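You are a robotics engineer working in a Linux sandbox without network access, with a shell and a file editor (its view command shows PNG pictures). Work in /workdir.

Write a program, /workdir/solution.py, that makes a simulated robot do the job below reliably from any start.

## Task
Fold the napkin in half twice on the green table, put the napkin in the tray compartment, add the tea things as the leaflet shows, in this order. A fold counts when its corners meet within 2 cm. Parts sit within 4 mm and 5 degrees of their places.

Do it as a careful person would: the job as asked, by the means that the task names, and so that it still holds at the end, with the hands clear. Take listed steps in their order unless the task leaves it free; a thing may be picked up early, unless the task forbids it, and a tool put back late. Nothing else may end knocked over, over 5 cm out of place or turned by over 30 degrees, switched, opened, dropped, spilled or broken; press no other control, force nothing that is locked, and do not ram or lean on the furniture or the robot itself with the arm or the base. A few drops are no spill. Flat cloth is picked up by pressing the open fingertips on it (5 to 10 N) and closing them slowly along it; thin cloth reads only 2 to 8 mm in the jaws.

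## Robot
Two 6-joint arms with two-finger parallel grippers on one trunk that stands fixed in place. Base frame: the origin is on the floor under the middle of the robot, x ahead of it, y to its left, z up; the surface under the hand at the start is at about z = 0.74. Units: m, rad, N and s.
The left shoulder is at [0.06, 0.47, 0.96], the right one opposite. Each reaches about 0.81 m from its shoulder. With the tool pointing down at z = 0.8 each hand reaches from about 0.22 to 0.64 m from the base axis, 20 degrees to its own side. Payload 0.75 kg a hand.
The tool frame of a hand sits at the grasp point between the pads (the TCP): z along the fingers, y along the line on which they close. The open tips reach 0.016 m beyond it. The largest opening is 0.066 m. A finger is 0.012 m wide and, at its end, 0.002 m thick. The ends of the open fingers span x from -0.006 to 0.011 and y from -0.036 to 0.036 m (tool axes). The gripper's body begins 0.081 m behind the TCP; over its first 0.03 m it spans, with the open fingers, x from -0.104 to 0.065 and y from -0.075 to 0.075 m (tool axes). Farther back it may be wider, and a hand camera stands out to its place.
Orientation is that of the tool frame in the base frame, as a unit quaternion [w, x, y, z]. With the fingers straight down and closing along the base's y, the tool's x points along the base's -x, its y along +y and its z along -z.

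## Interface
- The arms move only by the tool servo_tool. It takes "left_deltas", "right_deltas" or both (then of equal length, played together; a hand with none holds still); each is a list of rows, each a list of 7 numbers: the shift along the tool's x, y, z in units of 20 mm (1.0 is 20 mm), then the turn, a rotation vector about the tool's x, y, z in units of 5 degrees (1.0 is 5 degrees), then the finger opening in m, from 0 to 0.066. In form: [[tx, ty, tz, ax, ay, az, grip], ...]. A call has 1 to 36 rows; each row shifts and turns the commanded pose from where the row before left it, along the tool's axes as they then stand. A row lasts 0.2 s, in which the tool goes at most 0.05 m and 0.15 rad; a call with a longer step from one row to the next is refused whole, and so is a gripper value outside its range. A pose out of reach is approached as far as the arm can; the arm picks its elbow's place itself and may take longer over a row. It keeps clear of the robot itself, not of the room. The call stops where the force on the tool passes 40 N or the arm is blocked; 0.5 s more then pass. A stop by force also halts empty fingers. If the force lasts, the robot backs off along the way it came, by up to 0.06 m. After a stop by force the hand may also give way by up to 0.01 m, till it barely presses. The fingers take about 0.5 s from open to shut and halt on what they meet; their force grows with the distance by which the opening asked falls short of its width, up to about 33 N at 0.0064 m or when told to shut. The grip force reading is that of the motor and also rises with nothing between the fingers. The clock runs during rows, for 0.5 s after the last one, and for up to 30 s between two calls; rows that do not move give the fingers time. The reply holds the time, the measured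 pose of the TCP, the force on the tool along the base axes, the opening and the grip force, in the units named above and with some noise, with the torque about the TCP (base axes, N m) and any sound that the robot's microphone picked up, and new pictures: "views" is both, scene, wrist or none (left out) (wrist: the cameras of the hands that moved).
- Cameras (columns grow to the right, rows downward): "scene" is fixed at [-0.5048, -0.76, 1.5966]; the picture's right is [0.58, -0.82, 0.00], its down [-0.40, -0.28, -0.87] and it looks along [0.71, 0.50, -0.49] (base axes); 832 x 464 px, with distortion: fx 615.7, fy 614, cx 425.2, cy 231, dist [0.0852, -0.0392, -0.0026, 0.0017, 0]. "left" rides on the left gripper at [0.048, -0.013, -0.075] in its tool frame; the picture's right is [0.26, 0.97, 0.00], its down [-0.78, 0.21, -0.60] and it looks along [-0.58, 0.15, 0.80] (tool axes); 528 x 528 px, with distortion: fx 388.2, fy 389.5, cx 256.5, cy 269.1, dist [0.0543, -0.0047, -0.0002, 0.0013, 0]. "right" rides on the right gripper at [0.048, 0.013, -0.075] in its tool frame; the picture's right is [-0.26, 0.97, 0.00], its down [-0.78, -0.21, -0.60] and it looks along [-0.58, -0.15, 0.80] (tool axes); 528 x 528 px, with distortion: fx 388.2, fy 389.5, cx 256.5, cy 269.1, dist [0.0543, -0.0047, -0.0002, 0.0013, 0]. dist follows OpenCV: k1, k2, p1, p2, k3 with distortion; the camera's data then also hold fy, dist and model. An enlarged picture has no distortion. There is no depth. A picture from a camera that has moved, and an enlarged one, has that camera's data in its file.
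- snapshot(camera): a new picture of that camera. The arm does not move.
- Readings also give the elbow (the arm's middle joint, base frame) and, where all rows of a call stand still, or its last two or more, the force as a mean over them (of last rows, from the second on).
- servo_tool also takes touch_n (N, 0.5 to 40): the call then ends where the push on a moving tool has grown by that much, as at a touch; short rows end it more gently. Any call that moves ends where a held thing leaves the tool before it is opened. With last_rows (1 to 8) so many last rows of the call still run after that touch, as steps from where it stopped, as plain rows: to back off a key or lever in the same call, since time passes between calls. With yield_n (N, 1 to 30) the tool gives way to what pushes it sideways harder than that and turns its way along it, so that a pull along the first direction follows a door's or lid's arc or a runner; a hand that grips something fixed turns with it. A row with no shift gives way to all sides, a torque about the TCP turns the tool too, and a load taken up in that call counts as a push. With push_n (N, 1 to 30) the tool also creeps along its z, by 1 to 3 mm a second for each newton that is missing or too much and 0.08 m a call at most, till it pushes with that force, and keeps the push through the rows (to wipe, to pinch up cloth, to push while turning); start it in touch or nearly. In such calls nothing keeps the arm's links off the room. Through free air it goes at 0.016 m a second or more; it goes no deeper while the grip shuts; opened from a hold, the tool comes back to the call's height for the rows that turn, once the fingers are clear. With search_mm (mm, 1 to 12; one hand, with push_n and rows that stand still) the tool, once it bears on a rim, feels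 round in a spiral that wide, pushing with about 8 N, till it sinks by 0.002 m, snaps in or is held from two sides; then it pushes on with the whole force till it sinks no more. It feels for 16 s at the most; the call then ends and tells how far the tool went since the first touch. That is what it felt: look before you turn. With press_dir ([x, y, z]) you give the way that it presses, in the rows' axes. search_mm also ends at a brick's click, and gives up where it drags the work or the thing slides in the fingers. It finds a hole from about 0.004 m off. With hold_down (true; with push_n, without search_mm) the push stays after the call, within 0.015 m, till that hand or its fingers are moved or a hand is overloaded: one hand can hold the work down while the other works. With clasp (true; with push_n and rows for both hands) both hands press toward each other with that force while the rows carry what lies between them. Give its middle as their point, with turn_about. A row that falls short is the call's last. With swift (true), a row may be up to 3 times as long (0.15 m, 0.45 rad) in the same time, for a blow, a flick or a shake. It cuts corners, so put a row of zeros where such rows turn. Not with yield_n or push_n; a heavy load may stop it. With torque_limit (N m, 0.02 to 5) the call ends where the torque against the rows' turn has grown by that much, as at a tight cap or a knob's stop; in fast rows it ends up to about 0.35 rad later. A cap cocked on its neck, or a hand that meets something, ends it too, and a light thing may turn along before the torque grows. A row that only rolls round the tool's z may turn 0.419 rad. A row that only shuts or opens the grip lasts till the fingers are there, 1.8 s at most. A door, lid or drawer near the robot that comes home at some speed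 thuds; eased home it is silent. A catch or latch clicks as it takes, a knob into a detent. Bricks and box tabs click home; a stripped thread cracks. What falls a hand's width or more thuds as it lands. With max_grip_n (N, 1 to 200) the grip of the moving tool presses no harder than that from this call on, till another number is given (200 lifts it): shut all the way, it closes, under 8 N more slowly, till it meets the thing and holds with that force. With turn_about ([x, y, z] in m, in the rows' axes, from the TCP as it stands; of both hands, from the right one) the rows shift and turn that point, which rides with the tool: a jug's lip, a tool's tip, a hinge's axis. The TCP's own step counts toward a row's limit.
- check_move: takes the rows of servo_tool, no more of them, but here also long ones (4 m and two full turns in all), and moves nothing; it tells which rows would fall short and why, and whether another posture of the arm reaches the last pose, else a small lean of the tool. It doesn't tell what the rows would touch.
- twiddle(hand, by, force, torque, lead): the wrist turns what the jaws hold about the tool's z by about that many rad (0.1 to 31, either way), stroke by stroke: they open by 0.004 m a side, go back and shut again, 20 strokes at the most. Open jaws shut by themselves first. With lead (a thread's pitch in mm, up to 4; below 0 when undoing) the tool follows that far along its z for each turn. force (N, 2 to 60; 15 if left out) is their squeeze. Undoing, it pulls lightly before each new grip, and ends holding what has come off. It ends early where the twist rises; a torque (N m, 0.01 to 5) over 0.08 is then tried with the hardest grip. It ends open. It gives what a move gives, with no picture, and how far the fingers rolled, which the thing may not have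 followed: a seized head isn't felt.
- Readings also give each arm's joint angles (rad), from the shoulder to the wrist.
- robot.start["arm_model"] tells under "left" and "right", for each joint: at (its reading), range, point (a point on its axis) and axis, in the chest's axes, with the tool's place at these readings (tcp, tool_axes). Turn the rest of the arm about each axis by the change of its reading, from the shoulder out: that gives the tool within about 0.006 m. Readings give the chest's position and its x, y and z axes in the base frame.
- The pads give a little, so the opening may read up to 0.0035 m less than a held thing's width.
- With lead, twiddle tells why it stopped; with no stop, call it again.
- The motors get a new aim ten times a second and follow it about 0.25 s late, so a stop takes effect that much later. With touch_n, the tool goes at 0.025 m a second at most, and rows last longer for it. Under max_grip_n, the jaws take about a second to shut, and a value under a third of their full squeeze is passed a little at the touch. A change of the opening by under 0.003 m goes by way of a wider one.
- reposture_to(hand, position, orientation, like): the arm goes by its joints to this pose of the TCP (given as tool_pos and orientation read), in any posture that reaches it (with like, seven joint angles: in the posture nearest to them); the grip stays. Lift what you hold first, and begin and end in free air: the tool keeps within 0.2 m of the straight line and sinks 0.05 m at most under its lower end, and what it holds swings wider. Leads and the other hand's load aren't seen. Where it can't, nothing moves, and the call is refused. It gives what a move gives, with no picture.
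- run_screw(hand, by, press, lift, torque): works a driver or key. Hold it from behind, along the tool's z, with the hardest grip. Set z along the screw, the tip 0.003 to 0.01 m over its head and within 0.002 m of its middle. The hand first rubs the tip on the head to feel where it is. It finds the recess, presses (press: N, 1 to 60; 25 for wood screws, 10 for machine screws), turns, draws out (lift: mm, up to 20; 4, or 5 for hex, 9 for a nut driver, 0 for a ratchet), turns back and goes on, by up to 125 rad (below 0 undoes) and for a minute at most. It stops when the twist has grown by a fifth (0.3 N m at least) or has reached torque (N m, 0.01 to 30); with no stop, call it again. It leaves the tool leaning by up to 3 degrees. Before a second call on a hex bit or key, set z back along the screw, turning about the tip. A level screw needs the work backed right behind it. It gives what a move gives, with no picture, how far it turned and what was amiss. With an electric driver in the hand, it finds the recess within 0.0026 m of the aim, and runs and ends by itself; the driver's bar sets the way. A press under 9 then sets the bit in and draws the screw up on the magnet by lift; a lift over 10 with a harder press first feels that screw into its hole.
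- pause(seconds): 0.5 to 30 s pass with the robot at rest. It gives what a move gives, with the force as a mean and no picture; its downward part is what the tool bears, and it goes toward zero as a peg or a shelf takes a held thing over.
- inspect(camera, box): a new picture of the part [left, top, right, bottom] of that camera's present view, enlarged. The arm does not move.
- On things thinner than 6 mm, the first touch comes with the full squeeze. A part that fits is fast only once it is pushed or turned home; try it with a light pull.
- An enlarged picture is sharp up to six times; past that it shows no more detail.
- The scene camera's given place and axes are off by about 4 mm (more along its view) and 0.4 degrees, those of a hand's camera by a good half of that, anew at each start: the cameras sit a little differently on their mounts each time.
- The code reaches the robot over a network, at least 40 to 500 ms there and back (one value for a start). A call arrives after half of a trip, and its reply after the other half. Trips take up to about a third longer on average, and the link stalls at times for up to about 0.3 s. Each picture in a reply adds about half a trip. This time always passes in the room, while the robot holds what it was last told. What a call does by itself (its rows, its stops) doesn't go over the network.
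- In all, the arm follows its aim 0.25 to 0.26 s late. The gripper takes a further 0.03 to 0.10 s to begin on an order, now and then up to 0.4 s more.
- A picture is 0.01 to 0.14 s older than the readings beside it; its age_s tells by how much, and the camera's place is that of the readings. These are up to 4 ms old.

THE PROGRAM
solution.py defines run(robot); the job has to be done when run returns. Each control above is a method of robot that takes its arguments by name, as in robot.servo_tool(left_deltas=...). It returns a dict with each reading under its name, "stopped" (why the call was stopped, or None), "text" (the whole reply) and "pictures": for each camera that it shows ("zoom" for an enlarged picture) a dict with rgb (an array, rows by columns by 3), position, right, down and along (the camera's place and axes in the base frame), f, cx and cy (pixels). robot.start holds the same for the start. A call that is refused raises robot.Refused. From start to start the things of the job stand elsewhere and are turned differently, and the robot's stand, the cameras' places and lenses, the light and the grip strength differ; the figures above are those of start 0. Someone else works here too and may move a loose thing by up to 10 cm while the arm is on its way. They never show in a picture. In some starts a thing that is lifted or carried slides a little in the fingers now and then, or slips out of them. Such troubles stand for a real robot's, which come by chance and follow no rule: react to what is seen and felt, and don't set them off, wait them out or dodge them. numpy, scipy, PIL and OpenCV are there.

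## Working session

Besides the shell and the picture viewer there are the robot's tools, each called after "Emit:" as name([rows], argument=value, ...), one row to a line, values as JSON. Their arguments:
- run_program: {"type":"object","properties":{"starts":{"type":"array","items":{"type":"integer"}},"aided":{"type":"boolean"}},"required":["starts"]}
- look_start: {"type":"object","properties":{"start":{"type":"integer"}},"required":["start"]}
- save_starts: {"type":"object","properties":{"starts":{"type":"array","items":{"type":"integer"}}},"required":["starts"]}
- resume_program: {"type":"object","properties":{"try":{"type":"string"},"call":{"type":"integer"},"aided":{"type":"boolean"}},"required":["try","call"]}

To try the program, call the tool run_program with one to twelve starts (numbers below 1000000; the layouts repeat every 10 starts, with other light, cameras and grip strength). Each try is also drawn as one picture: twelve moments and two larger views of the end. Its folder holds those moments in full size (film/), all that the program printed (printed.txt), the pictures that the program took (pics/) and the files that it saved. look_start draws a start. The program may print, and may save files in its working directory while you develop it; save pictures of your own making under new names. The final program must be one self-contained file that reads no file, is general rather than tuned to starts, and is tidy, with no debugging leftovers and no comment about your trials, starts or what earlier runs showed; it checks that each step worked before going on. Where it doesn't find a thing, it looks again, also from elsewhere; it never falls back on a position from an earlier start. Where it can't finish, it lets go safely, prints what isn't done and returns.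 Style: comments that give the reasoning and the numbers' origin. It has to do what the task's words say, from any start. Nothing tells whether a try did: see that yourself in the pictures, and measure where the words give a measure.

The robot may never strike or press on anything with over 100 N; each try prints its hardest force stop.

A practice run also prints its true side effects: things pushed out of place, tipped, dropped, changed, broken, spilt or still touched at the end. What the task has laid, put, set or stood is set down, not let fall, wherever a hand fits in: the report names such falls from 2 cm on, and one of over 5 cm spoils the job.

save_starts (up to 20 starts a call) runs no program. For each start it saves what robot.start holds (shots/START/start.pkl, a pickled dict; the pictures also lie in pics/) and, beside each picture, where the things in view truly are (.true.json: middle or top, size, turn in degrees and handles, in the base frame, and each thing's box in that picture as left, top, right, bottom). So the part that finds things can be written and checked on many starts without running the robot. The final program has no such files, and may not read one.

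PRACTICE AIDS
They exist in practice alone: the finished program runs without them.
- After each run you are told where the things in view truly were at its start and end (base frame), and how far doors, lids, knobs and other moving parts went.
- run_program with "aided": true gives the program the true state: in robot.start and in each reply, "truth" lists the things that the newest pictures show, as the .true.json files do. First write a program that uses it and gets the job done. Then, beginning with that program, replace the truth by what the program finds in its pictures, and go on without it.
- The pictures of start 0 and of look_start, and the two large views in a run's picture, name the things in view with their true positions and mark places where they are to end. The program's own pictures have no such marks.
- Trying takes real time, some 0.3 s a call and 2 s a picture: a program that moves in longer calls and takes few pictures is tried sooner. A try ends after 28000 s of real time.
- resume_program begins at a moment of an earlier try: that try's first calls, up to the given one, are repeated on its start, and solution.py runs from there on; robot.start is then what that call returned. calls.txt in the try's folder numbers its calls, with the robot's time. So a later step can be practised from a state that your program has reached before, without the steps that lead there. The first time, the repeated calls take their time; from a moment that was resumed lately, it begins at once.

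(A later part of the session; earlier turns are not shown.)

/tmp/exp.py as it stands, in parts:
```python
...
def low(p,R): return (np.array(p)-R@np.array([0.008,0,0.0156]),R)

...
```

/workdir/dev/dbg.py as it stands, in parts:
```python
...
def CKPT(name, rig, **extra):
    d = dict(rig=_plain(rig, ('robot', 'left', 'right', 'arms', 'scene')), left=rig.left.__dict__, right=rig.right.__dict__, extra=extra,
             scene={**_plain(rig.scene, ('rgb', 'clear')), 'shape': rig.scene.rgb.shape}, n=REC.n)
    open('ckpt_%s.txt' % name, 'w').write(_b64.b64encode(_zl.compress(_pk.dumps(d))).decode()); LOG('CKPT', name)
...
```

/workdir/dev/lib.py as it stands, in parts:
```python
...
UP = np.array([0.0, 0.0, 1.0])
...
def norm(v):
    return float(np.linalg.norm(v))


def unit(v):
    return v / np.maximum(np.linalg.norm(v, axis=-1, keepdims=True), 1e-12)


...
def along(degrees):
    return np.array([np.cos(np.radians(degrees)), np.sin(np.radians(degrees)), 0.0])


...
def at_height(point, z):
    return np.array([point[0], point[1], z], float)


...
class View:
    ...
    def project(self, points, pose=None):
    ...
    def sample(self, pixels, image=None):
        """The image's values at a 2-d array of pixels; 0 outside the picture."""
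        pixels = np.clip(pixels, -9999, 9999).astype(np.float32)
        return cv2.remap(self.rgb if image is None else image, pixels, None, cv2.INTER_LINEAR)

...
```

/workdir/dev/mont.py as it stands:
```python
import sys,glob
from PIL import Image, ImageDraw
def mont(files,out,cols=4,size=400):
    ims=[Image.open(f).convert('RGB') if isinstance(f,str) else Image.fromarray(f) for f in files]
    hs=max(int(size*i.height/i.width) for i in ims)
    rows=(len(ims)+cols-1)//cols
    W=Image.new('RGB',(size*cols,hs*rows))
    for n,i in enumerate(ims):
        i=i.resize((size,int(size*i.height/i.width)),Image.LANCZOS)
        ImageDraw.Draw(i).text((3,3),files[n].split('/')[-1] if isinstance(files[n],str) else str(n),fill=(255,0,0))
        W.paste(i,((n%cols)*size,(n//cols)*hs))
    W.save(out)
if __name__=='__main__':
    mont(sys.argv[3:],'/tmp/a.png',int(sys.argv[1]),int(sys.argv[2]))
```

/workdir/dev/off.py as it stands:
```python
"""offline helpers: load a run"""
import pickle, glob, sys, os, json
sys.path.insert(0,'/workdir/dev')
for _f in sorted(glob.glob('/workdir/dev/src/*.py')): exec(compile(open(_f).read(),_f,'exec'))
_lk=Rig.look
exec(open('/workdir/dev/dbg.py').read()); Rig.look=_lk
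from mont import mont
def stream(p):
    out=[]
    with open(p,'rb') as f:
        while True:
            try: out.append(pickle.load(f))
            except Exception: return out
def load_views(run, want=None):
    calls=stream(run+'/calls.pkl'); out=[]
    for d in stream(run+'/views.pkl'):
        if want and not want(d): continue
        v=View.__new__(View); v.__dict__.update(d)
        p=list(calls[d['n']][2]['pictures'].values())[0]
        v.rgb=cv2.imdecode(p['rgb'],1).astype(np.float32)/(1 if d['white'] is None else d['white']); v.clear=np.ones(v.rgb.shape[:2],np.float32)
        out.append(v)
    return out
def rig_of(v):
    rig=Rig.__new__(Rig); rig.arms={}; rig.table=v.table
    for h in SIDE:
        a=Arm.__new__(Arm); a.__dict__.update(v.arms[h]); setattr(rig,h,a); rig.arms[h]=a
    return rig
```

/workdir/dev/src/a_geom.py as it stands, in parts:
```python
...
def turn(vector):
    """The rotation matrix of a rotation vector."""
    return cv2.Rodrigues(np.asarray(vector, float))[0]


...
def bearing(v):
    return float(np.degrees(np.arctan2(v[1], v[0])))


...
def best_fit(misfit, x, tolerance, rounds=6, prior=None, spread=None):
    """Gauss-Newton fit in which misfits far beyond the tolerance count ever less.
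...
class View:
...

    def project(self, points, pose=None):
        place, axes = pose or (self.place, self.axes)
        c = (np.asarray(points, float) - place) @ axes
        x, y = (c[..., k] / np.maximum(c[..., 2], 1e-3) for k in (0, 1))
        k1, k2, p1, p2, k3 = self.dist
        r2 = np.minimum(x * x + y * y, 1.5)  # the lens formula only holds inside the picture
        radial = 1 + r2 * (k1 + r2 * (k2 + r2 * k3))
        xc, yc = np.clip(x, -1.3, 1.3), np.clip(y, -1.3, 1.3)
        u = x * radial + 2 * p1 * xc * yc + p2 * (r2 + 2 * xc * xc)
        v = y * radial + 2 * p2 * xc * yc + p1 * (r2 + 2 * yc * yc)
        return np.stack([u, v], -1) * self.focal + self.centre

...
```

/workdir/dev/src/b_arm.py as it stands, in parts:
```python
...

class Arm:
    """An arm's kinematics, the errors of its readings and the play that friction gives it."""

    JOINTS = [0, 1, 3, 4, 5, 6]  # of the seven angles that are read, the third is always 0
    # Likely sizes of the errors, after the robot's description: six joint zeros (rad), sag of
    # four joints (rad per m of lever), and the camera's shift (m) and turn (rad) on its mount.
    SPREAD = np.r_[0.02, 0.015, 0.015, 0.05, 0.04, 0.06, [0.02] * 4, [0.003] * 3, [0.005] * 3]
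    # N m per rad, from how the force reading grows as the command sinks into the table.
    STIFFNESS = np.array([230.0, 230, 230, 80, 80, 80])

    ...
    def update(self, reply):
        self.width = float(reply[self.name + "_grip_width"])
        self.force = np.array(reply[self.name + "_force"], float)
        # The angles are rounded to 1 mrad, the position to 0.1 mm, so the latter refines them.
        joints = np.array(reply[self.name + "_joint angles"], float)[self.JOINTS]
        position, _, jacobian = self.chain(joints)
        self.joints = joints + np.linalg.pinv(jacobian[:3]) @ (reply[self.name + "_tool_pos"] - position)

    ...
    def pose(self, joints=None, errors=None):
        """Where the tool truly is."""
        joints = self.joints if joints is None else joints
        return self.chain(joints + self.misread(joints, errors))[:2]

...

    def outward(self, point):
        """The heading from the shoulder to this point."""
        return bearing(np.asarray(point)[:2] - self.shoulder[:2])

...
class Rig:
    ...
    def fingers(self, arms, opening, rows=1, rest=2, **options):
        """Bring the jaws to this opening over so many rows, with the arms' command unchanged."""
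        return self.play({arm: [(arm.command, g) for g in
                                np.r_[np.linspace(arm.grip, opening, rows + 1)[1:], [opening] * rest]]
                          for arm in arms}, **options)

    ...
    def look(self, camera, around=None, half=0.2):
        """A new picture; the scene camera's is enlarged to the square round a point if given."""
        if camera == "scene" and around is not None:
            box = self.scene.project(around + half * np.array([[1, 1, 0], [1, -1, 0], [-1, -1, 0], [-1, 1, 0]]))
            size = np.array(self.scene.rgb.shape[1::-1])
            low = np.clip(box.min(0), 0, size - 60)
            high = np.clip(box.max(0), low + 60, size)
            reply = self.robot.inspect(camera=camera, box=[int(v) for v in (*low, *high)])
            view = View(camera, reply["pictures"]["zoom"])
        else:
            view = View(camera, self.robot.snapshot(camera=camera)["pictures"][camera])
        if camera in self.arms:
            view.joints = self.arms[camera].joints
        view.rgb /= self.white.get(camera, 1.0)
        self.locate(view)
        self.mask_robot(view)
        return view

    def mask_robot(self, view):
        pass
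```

View /tmp/a.png

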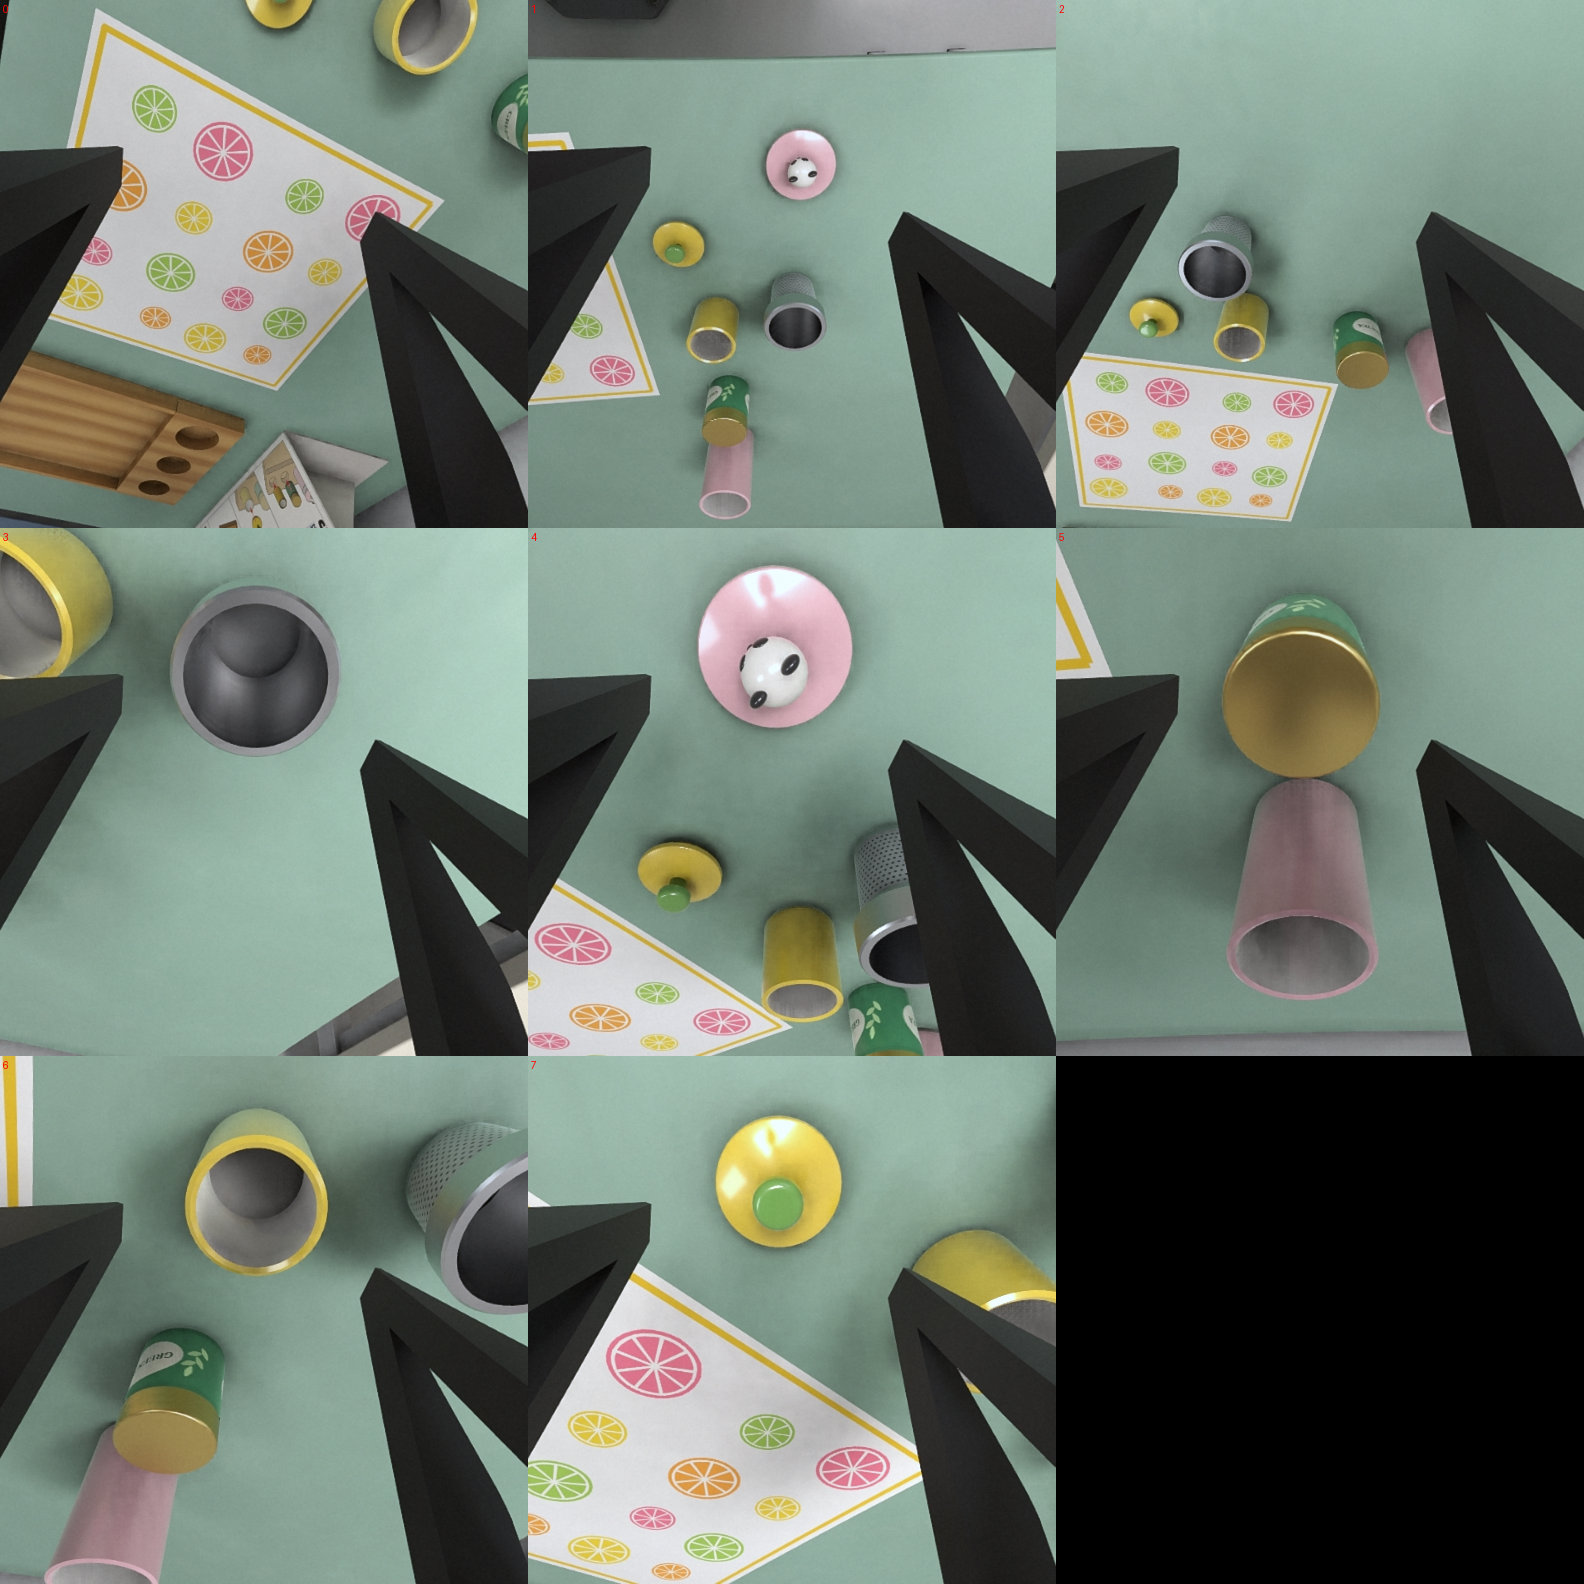

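View /tmp/b.png

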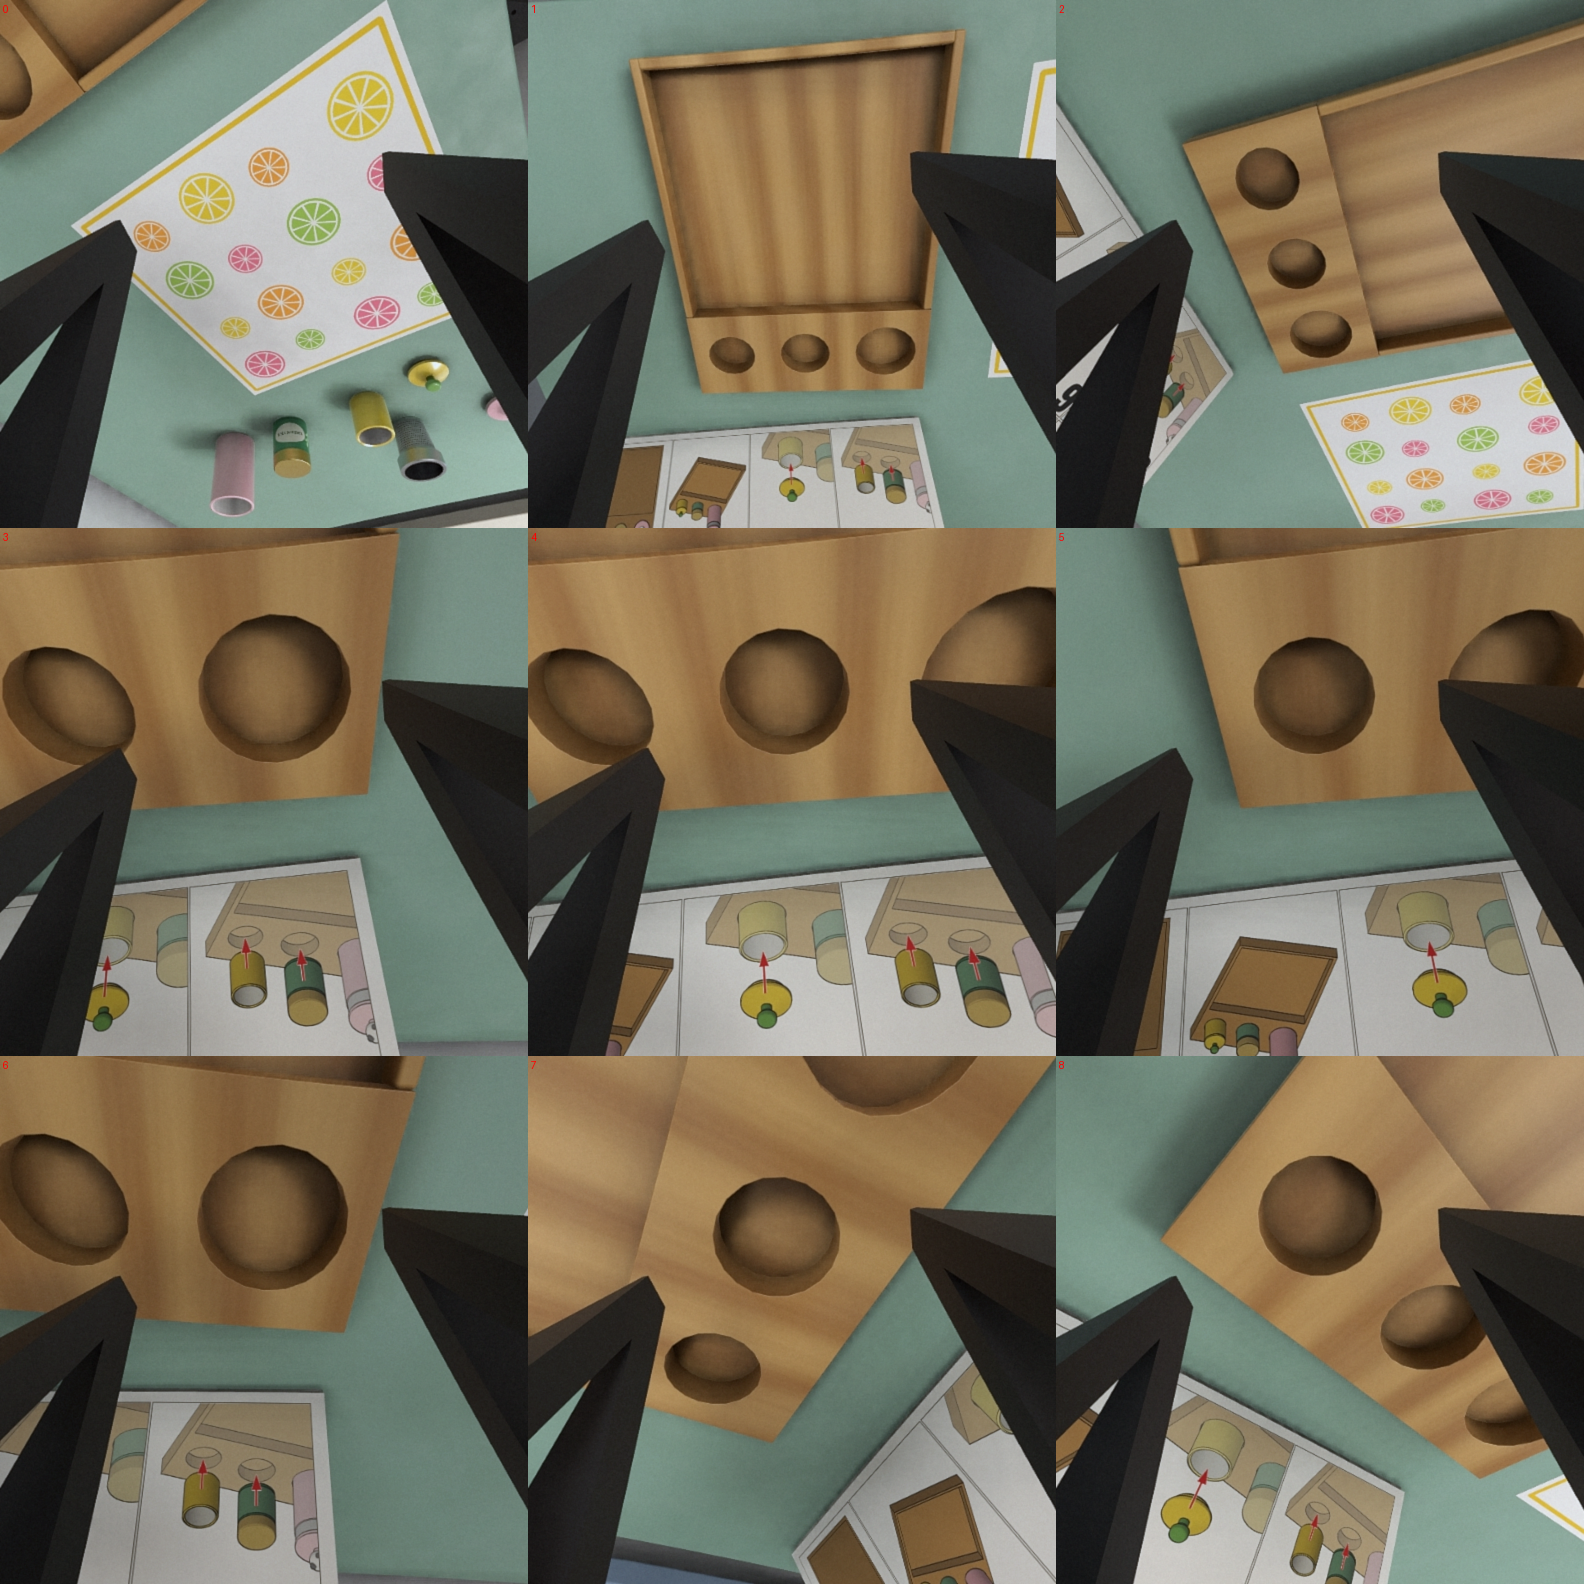

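```bash
cd /workdir; cat > /tmp/v.py <<'E'
exec(open('/workdir/dev/off.py').read())
names=['pink tea beaker','steel tea strainer','panda lid','green tea caddy','yellow sugar pot','yellow sugar lid']
# side views: pick for each thing the views with the lowest elevation and biggest scale
best={n:[] for n in names}
for s in (4,5,7,9):
    V=load_views(f'runs/024_start{s}',lambda d:d['caller'][-1]=='go')
    for v in V:
        for n in names:
            c=np.array(v.truth[n]['centre']); px=v.project(c); d=c-v.place
            if not(60<px[0]<468 and 40<px[1]<490) or d@v.axes[:,2]<0: continue
            el=np.degrees(np.arcsin(-d[2]/norm(d)))
            # virtual camera looking at it
            z=unit(d); x=unit(np.cross(z,UP)); y=np.cross(z,x)
            g=np.linspace(-0.055,0.055,330); P=c+x*g[None,:,None]+y*g[:,None,None]
            im=cv2.remap(v.rgb,v.project(P).astype(np.float32),None,cv2.INTER_CUBIC)
            if (im[80:250,80:250].max(2)<45).mean()>0.1: continue
            best[n].append((el+60*norm(d),el,im))
ims=[]
for k in range(3):
    for n in names:
        b=sorted(best[n],key=lambda x:x[0])[k]; ims.append(np.clip(b[2]*1.2,0,255).astype(np.uint8)); print(round(b[1]),end=' ')
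mont(ims,'/tmp/a.png',6,300)
E
python3 /tmp/v.py
```

```text
28 27 33 41 25 39 34 28 49 47 28 34 30 25 54 31 31 34 
```

View /tmp/a.png

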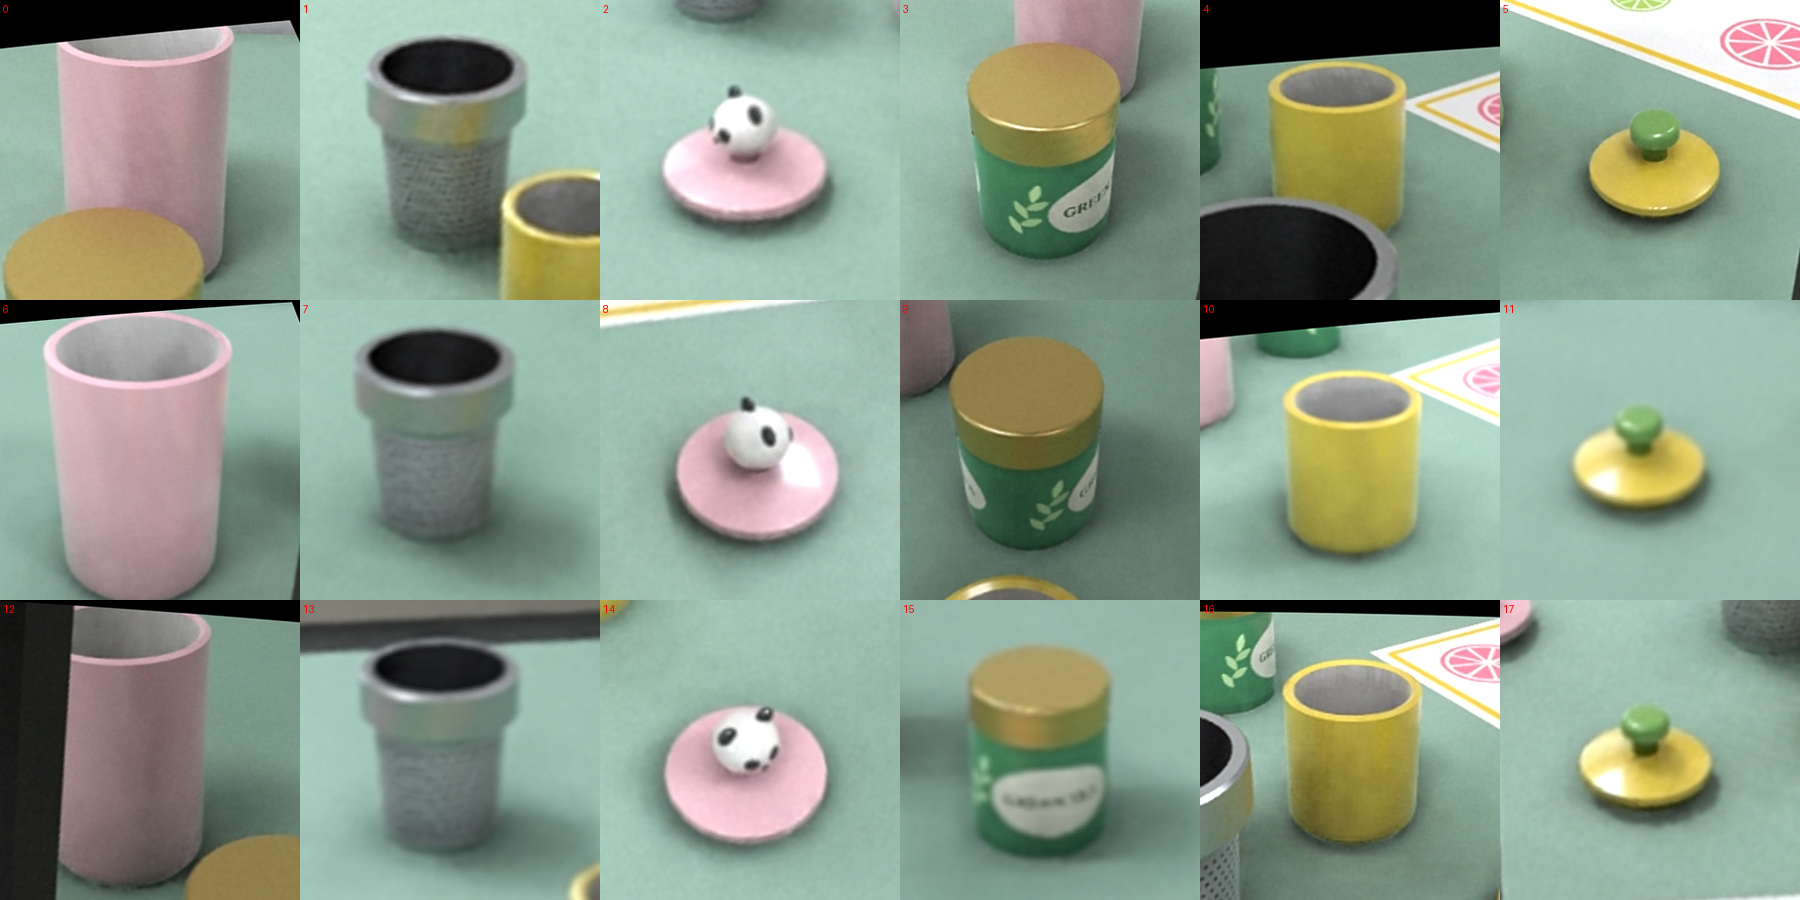

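```bash
cd /workdir; cat > /tmp/v.py <<'E'
exec(open('/workdir/dev/off.py').read())
names=['pink tea beaker','steel tea strainer','panda lid','green tea caddy','yellow sugar pot','yellow sugar lid']
# colour statistics of materials: (name, r, z)
M=[('pink rim',0,.0285,.09),('mouth b',0,.015,.09),('steel rim',1,.027,.066),('mouth s',1,.015,.066),('pink lid',2,.024,.009),('head',2,.003,.028),('gold',3,.015,.063),('yel rim',4,.0222,.052),('mouth p',4,.012,.052),('yel lid',5,.018,.009),('knob',5,.003,.027),('table',5,.04,0)]
for s in (3,4,5,7,8,9):
    V=load_views(f'runs/024_start{s}',lambda d:d['caller'][-1]=='go')
    out=[]
    for m,k,r,z in M:
        C=[]
        for v in V:
            if v.camera!='left': continue
            c=at_height(v.truth[names[k]]['centre'],v.table+z); P=c+r*np.array([along(a) for a in range(0,360,20)])
            if norm(c-v.place)>0.4 or (c-v.place)@v.axes[:,2]<0.05: continue
            col=v.sample(v.project(P)[None])[0]
            if col.max(1).min()<(50 if m!='mouth s' else 5): continue
            C+=list(col)
        if not C: out.append(m+' -'); continue
        L=np.log(np.array(C)+8); F=np.c_[L[:,0]-L[:,1],L[:,2]-L[:,1]]; q=np.percentile(F,[15,50,85],0); g=np.percentile(np.array(C)[:,1],[10,90])
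        out.append('%s u%.2f±%.2f v%.2f±%.2f G%d-%d'%(m,q[1,0],(q[2,0]-q[0,0])/2,q[1,1],(q[2,1]-q[0,1])/2,*g))
    print(s,V[0].table.round(4),'; '.join(out))
E
python3 /tmp/v.py
```

```text
3 0.7409 pink rim u0.02±0.17 v-0.02±0.07 G84-156; mouth b u0.01±0.01 v-0.01±0.01 G77-136; steel rim u-0.02±0.10 v0.02±0.02 G85-139; mouth s u-0.03±0.01 v0.04±0.02 G22-85; pink lid u0.20±0.01 v0.07±0.00 G159-183; head u-0.01±0.03 v0.01±0.02 G56-229; gold -; yel rim u0.01±0.11 v-0.21±0.19 G83-164; mouth p u-0.00±0.01 v-0.01±0.01 G78-103; yel lid u0.10±0.01 v-0.76±0.11 G169-200; knob u-0.33±0.01 v-0.57±0.01 G156-160; table u-0.19±0.01 v-0.08±0.01 G153-162
4 0.7393 pink rim u0.15±0.08 v0.03±0.03 G108-151; mouth b u0.02±0.02 v-0.01±0.01 G78-118; steel rim u-0.03±0.05 v0.01±0.05 G108-176; mouth s u-0.01±0.01 v0.03±0.02 G31-91; pink lid u0.20±0.02 v0.06±0.01 G160-199; head u-0.01±0.01 v0.00±0.01 G209-235; gold u0.13±0.02 v-0.49±0.02 G99-133; yel rim u0.07±0.06 v-0.47±0.19 G130-197; mouth p u0.01±0.01 v-0.02±0.01 G77-131; yel lid u0.11±0.08 v-0.77±0.13 G140-213; knob u-0.29±0.02 v-0.54±0.06 G141-172; table u-0.19±0.01 v-0.10±0.01 G130-182
5 0.7427 pink rim -; mouth b u0.01±0.01 v-0.02±0.01 G88-129; steel rim -; mouth s u-0.02±0.01 v0.02±0.03 G18-68; pink lid u0.19±0.04 v0.05±0.01 G117-156; head u-0.01±0.01 v-0.01±0.01 G72-183; gold u0.13±0.01 v-0.49±0.02 G83-110; yel rim u-0.00±0.12 v-0.11±0.18 G72-153; mouth p u0.01±0.01 v-0.03±0.05 G69-123; yel lid u0.10±0.02 v-0.78±0.21 G144-195; knob u-0.34±0.01 v-0.61±0.03 G128-134; table u-0.19±0.01 v-0.10±0.01 G127-137
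7 0.7395 pink rim u-0.01±0.14 v-0.02±0.06 G85-162; mouth b u-0.00±0.01 v0.00±0.01 G106-151; steel rim u-0.06±0.08 v0.01±0.05 G70-163; mouth s u-0.03±0.01 v0.05±0.01 G29-110; pink lid u0.16±0.04 v0.06±0.02 G154-200; head u-0.01±0.01 v0.01±0.01 G103-222; gold -; yel rim u-0.01±0.10 v-0.08±0.15 G107-186; mouth p u-0.01±0.02 v-0.01±0.03 G85-162; yel lid u0.10±0.03 v-0.72±0.18 G168-198; knob u-0.31±0.11 v-0.55±0.04 G155-162; table u-0.19±0.01 v-0.07±0.00 G155-164
8 0.7416 pink rim -; mouth b -; steel rim -; mouth s u-0.03±0.01 v0.04±0.02 G26-45; pink lid u0.20±0.04 v0.07±0.01 G153-199; head u-0.03±0.03 v0.00±0.03 G53-249; gold u0.14±0.01 v-0.49±0.01 G114-117; yel rim u0.06±0.03 v-0.43±0.29 G113-160; mouth p u-0.00±0.01 v-0.01±0.02 G68-88; yel lid u0.10±0.10 v-0.75±0.13 G151-189; knob u-0.28±0.05 v-0.46±0.09 G147-172; table u-0.20±0.01 v-0.09±0.01 G136-162
9 0.7407 pink rim u0.00±0.18 v-0.02±0.07 G76-174; mouth b u0.00±0.02 v-0.02±0.01 G65-132; steel rim u-0.04±0.07 v0.00±0.04 G59-179; mouth s u-0.03±0.01 v0.04±0.01 G48-101; pink lid u0.20±0.02 v0.06±0.01 G154-190; head u-0.00±0.00 v0.00±0.00 G205-225; gold -; yel rim -; mouth p u-0.01±0.01 v-0.02±0.01 G75-109; yel lid u0.10±0.03 v-0.74±0.19 G165-221; knob u-0.34±0.02 v-0.58±0.02 G149-169; table u-0.18±0.01 v-0.07±0.01 G147-169
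```

```bash
cd /workdir; cat > dev/src/d_see.py <<'E'


# ---------------------------------------------------------------- seeing round things
#
# A colour is told by its hue, (log red/green, log blue/green) after white balance on the
# napkin, which shade and exposure hardly change. The hues were measured in pictures.

HUES = {"grey": (0.0, 0.0), "table": (-0.19, -0.09), "pink": (0.20, 0.06), "gold": (0.13, -0.49),
        "yellow": (0.10, -0.74), "lime": (-0.32, -0.56), "green": (-0.62, -0.24), "wood": (0.27, -0.42)}

# Weights on log red, green and blue whose sum falls on the way out across an outline.
PINK, YELLOW, GREEN = (1, -2, 1), (0.5, 0.3, -0.8), (-0.8, 0.8, 0)
GOLD, STEEL, DARK, WHITE = (1, 0, -1), (1.4, -2.6, 1.2), (-0.3, -0.3, -0.3), (-2, 2.6, -0.3)


def hue_map(view):
    """For each pixel, the number of the nearest of the HUES."""
    hue = view.logs[..., ::2] - view.logs[..., 1:2]
    return np.argmin([((hue - np.float32(h)) ** 2).sum(2) for h in HUES.values()], 0)


def coloured(hues, names):
    return np.isin(hues, [list(HUES).index(name) for name in names.split()]).astype(np.float32)


def ring(count):
    angles = 2 * np.pi * (np.arange(count) + 0.5) / count
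    return np.c_[np.cos(angles), np.sin(angles), np.zeros(count)]


class Shape:
    """A round thing, in mm from the middle of its foot.

    drums: (radius, bottom, top, tone) of the cylinders that make it up; those with a tone show
    an outline. circles: (radius, height, tone) of lines seen from above. patches: (inner and
    outer radius, height, hues) of level rings by which it is recognised."""

    def __init__(self, drums, circles, patches=()):
        self.drums = [(r / 1e3, a / 1e3, b / 1e3, tone) for r, a, b, tone in drums]
        self.circles = [(r / 1e3, z / 1e3, tone) for r, z, tone in circles]
        self.patches = [(a / 1e3, b / 1e3, z / 1e3, hues) for a, b, z, hues in patches]
        self.radius = max(x[0] for x in self.drums + self.circles)
        self.height = max([0] + [drum[2] for drum in self.drums])

    def hides(self, points, eye, margin):
        """Which points the shape, grown by the margin, hides from the eye; all in its own frame."""
        way = points[:, None] + unit(eye - points)[:, None] * np.geomspace(5e-4, 0.2, 70)[:, None]
        off_axis, z = np.hypot(way[..., 0], way[..., 1]), way[..., 2]
        hidden = np.zeros(len(points), bool)
        for radius, bottom, top, _ in self.drums:
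            hidden |= ((off_axis < radius + margin) & (z > bottom - margin) & (z < top + margin)).any(1)
        return hidden

    def outline(self, eye):
        """Points of the lines seen from the eye, a way out across the line at each, and its tone."""
        lines, around = [], ring(48)
        for radius, z, tone in self.circles:
            lines.append((radius * around + z * UP, around, tone))
        for radius, bottom, top, tone in self.drums:
            if tone is None:
                continue
            facing = around @ eye > radius  # where the wall shows, the outline is its lower edge
            lines.append((radius * around + np.where(facing, bottom, top)[:, None] * UP, around, tone))
            if facing.any():
                heights = np.arange(bottom + 0.003, top - 0.002, 0.004)[:, None]
                for side in (1, -1):
                    out = along(bearing(eye) + side * np.degrees(np.arccos(radius / norm(eye[:2]))))
                    lines.append((radius * out + heights * UP, out + 0 * heights, tone))
        points, outs, tones = (np.concatenate([line[k] + 0 * line[0] for line in lines]) for k in range(3))
        shown = ~self.hides(points, eye, -0.0004)
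        return points[shown], outs[shown], tones[shown]


def leaning(x):
    """The pose that five numbers stand for: a position, and a small tilt about x and y."""
    return x[:3], turn([x[3], x[4], 0])


def find_edges(view, pixels, normals, tones, reach):
    """Along each normal, the place within reach (px) where the tone falls most, and by how much."""
    steps = np.arange(-reach - 2, reach + 2.1, 0.5)
    line = pixels[:, None] + normals[:, None] * steps[:, None]
    tone = (view.sample(line, view.logs) * tones[:, None]).sum(2)
    clear = view.sample(line, view.clear) > 0.99
    fall = (tone[:, :-6] - tone[:, 6:] + tone[:, 2:-4] - tone[:, 4:-2]) * clear[:, :-6] * clear[:, 6:]
    # Of two falls that are both plain, the one nearer to the expected place is the likelier.
    best = 1 + (np.tanh(fall / 0.6) * (1 - 0.3 * (steps[3:-3] / reach) ** 2))[:, 1:-1].argmax(1)
    rows = np.arange(len(line))
    for _ in range(3):
        best = np.clip(best + fall[rows[:, None], best[:, None] + [-1, 0, 1]].argmax(1) - 1, 1, fall.shape[1] - 2)
    a, b, c = (fall[rows, best + k] for k in (-1, 0, 1))
    offset = steps[3 + best] + 0.5 * np.clip((c - a) / np.maximum(4 * b - 2 * a - 2 * c, 1e-6), -1, 1)
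    return pixels + normals * offset[:, None], b, clear[:, len(steps) // 2 + np.arange(-4, 5)].all(1)


def fit_shape(view, shape, pose, spread, others=(), reach=0.008):
    """Fit the outline to the picture, from a rough pose whose five numbers may vary by spread.

    others are (shape, pose) of things that may hide it. Returns the pose, the share of the
    outline that could show, and the share of that which does."""
    x = np.zeros(5)

    def posed(x):
        return pose[0] + x[:3], leaning(x)[1] @ pose[1]

    scale = view.focal[0] / norm(pose[0] + pose[1][:, 2] * shape.height - view.place)  # px per m
    for width in np.maximum(np.round(scale * reach * np.array([1, 0.5, 0.25, 0.12])), 3):
        foot, axes = posed(x)
        points, outs, tones = shape.outline((view.place - foot) @ axes)
        placed = foot + points @ axes.T
        pixels = view.project(placed)
        # A line runs round the axis or, where that is seen end on, along it.
        runs = np.cross(UP, outs) @ axes.T
        sight = unit(placed - view.place)
        edgewise = np.abs((sight * (outs @ axes.T)).sum(1)) < 1e-3
        normals = view.normals(placed, np.where(edgewise[:, None], axes[:, 2], runs))[1]
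        normals *= np.sign(((view.project(placed + 1e-3 * outs @ axes.T) - pixels) * normals).sum(1))[:, None]
        edges, falls, shown = find_edges(view, pixels, normals, tones, width)
        for other, (p, r) in others:
            shown &= ~other.hides((placed - p) @ r, (view.place - p) @ r, 0.002)
        good = shown & (falls > 0.09)
        if good.sum() < 10:
            return pose, shown.mean(), 0.0

        def misfit(x):
            foot, axes = posed(x)
            return ((view.project(foot + points[good] @ axes.T) - edges[good]) * normals[good]).sum(1)

        # Neighbouring points err alike, so each counts as if it were 3 pixels uncertain.
        x = best_fit(lambda x: misfit(x) / 3, x, 0.2, 3, np.zeros(5), spread)
    fitting = np.abs(misfit(x)) < max(1.2, 0.0005 * scale)
    view.dbg = (edges[good], fitting, points[good], outs[good], normals[good], tones[good])
    return posed(x), shown.mean(), fitting.sum() / shown.sum()


def negative(tone):
    return tuple(-np.array(tone))


SHAPES = {
    "beaker": Shape([(30, 1, 90, PINK)], [(26.5, 90, negative(PINK))]),
    "strainer": Shape([(29, 50, 66, STEEL), (22, 1, 50, STEEL)], [(24.5, 66, DARK)]),
    "panda lid": Shape([(30, 5, 7, PINK), (12, 16, 39, None)], []),
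    "caddy": Shape([(25.5, 48, 63, GOLD), (25, 0, 48, GREEN)], []),
    "sugar pot": Shape([(24, 1, 52, YELLOW)], [(20.5, 52, negative(YELLOW))]),
    "sugar lid": Shape([(24, 5, 7, YELLOW), (9, 22, 27, GREEN), (5, 7, 22, None)], []),
}
E
python3 - <<'E'
import re
p='/workdir/dev/src/b_arm.py'; s=open(p).read()
s=s.replace('''        view.rgb /= self.white.get(camera, 1.0)
''','''        view.balance(self.white.get(camera, 1.0))
''')
s=s.replace('''    def mask_robot(self, view):
        pass
''','''    def mask_robot(self, view):
        """Blank what hands and arms hide in the view."""
        for arm in self.arms.values():
            solids = arm.fingers() if arm.name == view.camera else arm.fingers() + arm.links()
            for corners in solids:
                if ((corners - view.place) @ view.axes[:, 2]).min() > 0.01:
                    hull = cv2.convexHull(view.project(corners).round().astype(np.int32))
                    cv2.fillConvexPoly(view.clear, hull, 0)
                    cv2.polylines(view.clear, [hull], True, 0, 7)
''')
s=s.replace('''    def outward(self, point):''','''    def fingers(self):
        """The corners of both fingers."""
        p, r = self.pose()
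        return [p + ((FINGER + [0, self.width / 2, 0]) * [1, side, 1]) @ r.T for side in (1, -1)]

    def links(self):
        """The corners of boxes round the hand's body and round the forearm."""
        p, r = self.pose()
        cube = box_corners(-0.035 * np.ones(3), 0.035 * np.ones(3))
        return [p + box_corners(*box) @ r.T for box in HAND] + [np.r_[p - 0.2 * r[:, 2] + cube, self.elbow + cube]]

    def outward(self, point):''')
s=s.replace('''        self.force = np.array(reply[self.name + "_force"], float)
''','''        self.squeeze = float(reply[self.name + "_grip_force"])
        self.force = np.array(reply[self.name + "_force"], float)
        self.elbow = np.array(reply[self.name + "_elbow"], float)
''')
s=s.replace('''class Arm:
''','''# A finger's corners in tool axes, y counted from the jaw's face, and boxes round the hand's
# rail, body and two cameras. They come from the robot's description and from pictures.
FINGER = 1e-3 * np.array([[8.1, 0, 15.7], [8.1, 2.9, 15.7], [-1.6, 0, 15.7], [-1.6, 2.9, 15.7],
                          [12.1, 11.5, -4.5], [12.1, 0, -4.5], [-8.8, 0, -4.5],
                          [22, 31, -50], [22, 8, -50], [-25, 6, -50], [-25, 31, -50]])
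HAND = 1e-3 * np.array([[[-25, -75, -111], [25, 75, -75]], [[-38, -38, -230], [38, 38, -81]],
                        [[25, -32, -125], [68, 32, -68]], [[-125, -45, -155], [-25, 45, -85]]])


def box_corners(low, high):
    return np.array([[x, y, z] for x in (low[0], high[0]) for y in (low[1], high[1]) for z in (low[2], high[2])])


class Arm:
''',1)
open(p,'w').write(s)
p='/workdir/dev/src/a_geom.py'; s=open(p).read()
s=s.replace('''    def project(self, points, pose=None):''','''    def balance(self, white):
        """Take out the colour cast. The 8 keeps the grain of dark pixels out of the logarithms."""
        self.rgb = self.rgb / white
        self.logs = np.log(cv2.GaussianBlur(self.rgb, (0, 0), 0.7) + 8)

    def project(self, points, pose=None):''')
open(p,'w').write(s)
p='/workdir/dev/off.py'; s=open(p).read()
s=s.replace('''        out.append(v)
''','''        v.balance(1.0); rig=rig_of(v)
        for a in rig.arms.values(): a.elbow=np.array(calls[d['n']][2].get(a.name+'_elbow',getattr(a,'elbow',a.shoulder+UP*0.3)))
        rig.mask_robot(v); out.append(v)
''')
open(p,'w').write(s)
p='/workdir/dev/dbg.py'; s=open(p).read()
s=s.replace("('rgb', 'clear')","('rgb', 'clear', 'logs', 'hues')")
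open(p,'w').write(s)
E
cat > /tmp/v.py <<'E'
exec(open('/workdir/dev/off.py').read())
names=['pink tea beaker','steel tea strainer','panda lid','green tea caddy','yellow sugar pot','yellow sugar lid']
V=load_views('runs/024_start5',lambda d:d['caller'][-1]=='go'); ims=[]
for v in [v for v in V if v.camera=='left'][1:7]:
    im=np.clip(v.rgb*1.3+(1-v.clear)[...,None]*[40,0,0],0,255).astype(np.uint8)
    P=[(S,(at_height(v.truth[n]['centre'],v.table),np.eye(3))) for n,S in zip(names,SHAPES.values())]
    for k,(S,p) in enumerate(P):
        if (p[0]-v.place)@v.axes[:,2]<0.05: continue
        q,sh,ok=fit_shape(v,S,p,[.01,.01,.002,.002,.002],P[:k]+P[k+1:])
        if ok:
            print(v.n,k,((q[0]-p[0])*1e3).round(1),'%.2f %.2f'%(sh,ok))
            for e,f in zip(*v.dbg[:2]): cv2.circle(im,tuple(e.round().astype(int)),1,(0,0,255) if f else (255,0,0),-1)
    ims.append(im)
mont(ims,'/tmp/a.png',3,528)
E
python3 /tmp/v.py
```

```text
29 0 [-1.7  9.5 -1.1] 1.00 0.83
29 1 [-3.1  4.8 -1.8] 1.00 0.69
29 2 [-4.6  4.1  1. ] 1.00 1.00
29 3 [-1.2  7.6 -2. ] 1.00 0.65
29 4 [-0.6  6.6 -1.4] 1.00 0.65
29 5 [-2.1  2.8  0.3] 1.00 0.94
32 1 [-3.9  4.1 -1.2] 0.81 0.62
32 2 [-4.7  3.2  0.1] 0.47 0.95
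32 3 [-1.7  6.1 -2.1] 1.00 0.75
32 4 [-1.8  4.1 -1.4] 1.00 0.68
38 0 [-0.6  9.6 -1.8] 0.64 1.00
38 1 [-2.8  4.7 -2.5] 1.00 0.59
42 0 [-0.4  8.9 -0.4] 0.26 1.00
42 1 [-0.6  3.5 -3.3] 1.00 0.62
42 2 [-4.2  4.   1.9] 1.00 1.00
42 3 [-1.   7.2 -0.5] 0.41 0.63
42 4 [ 1.1  4.9 -2.4] 0.76 0.79
46 0 [-3.3  8.9  0.2] 0.14 1.00
46 3 [-1.9  6.8 -3.6] 1.00 0.74
50 0 [-3.6  9.7 -1.2] 0.42 0.83
50 3 [-1.3  7.9 -3.8] 1.00 0.78
50 4 [-2.4  6.8 -2.2] 1.00 0.82
```

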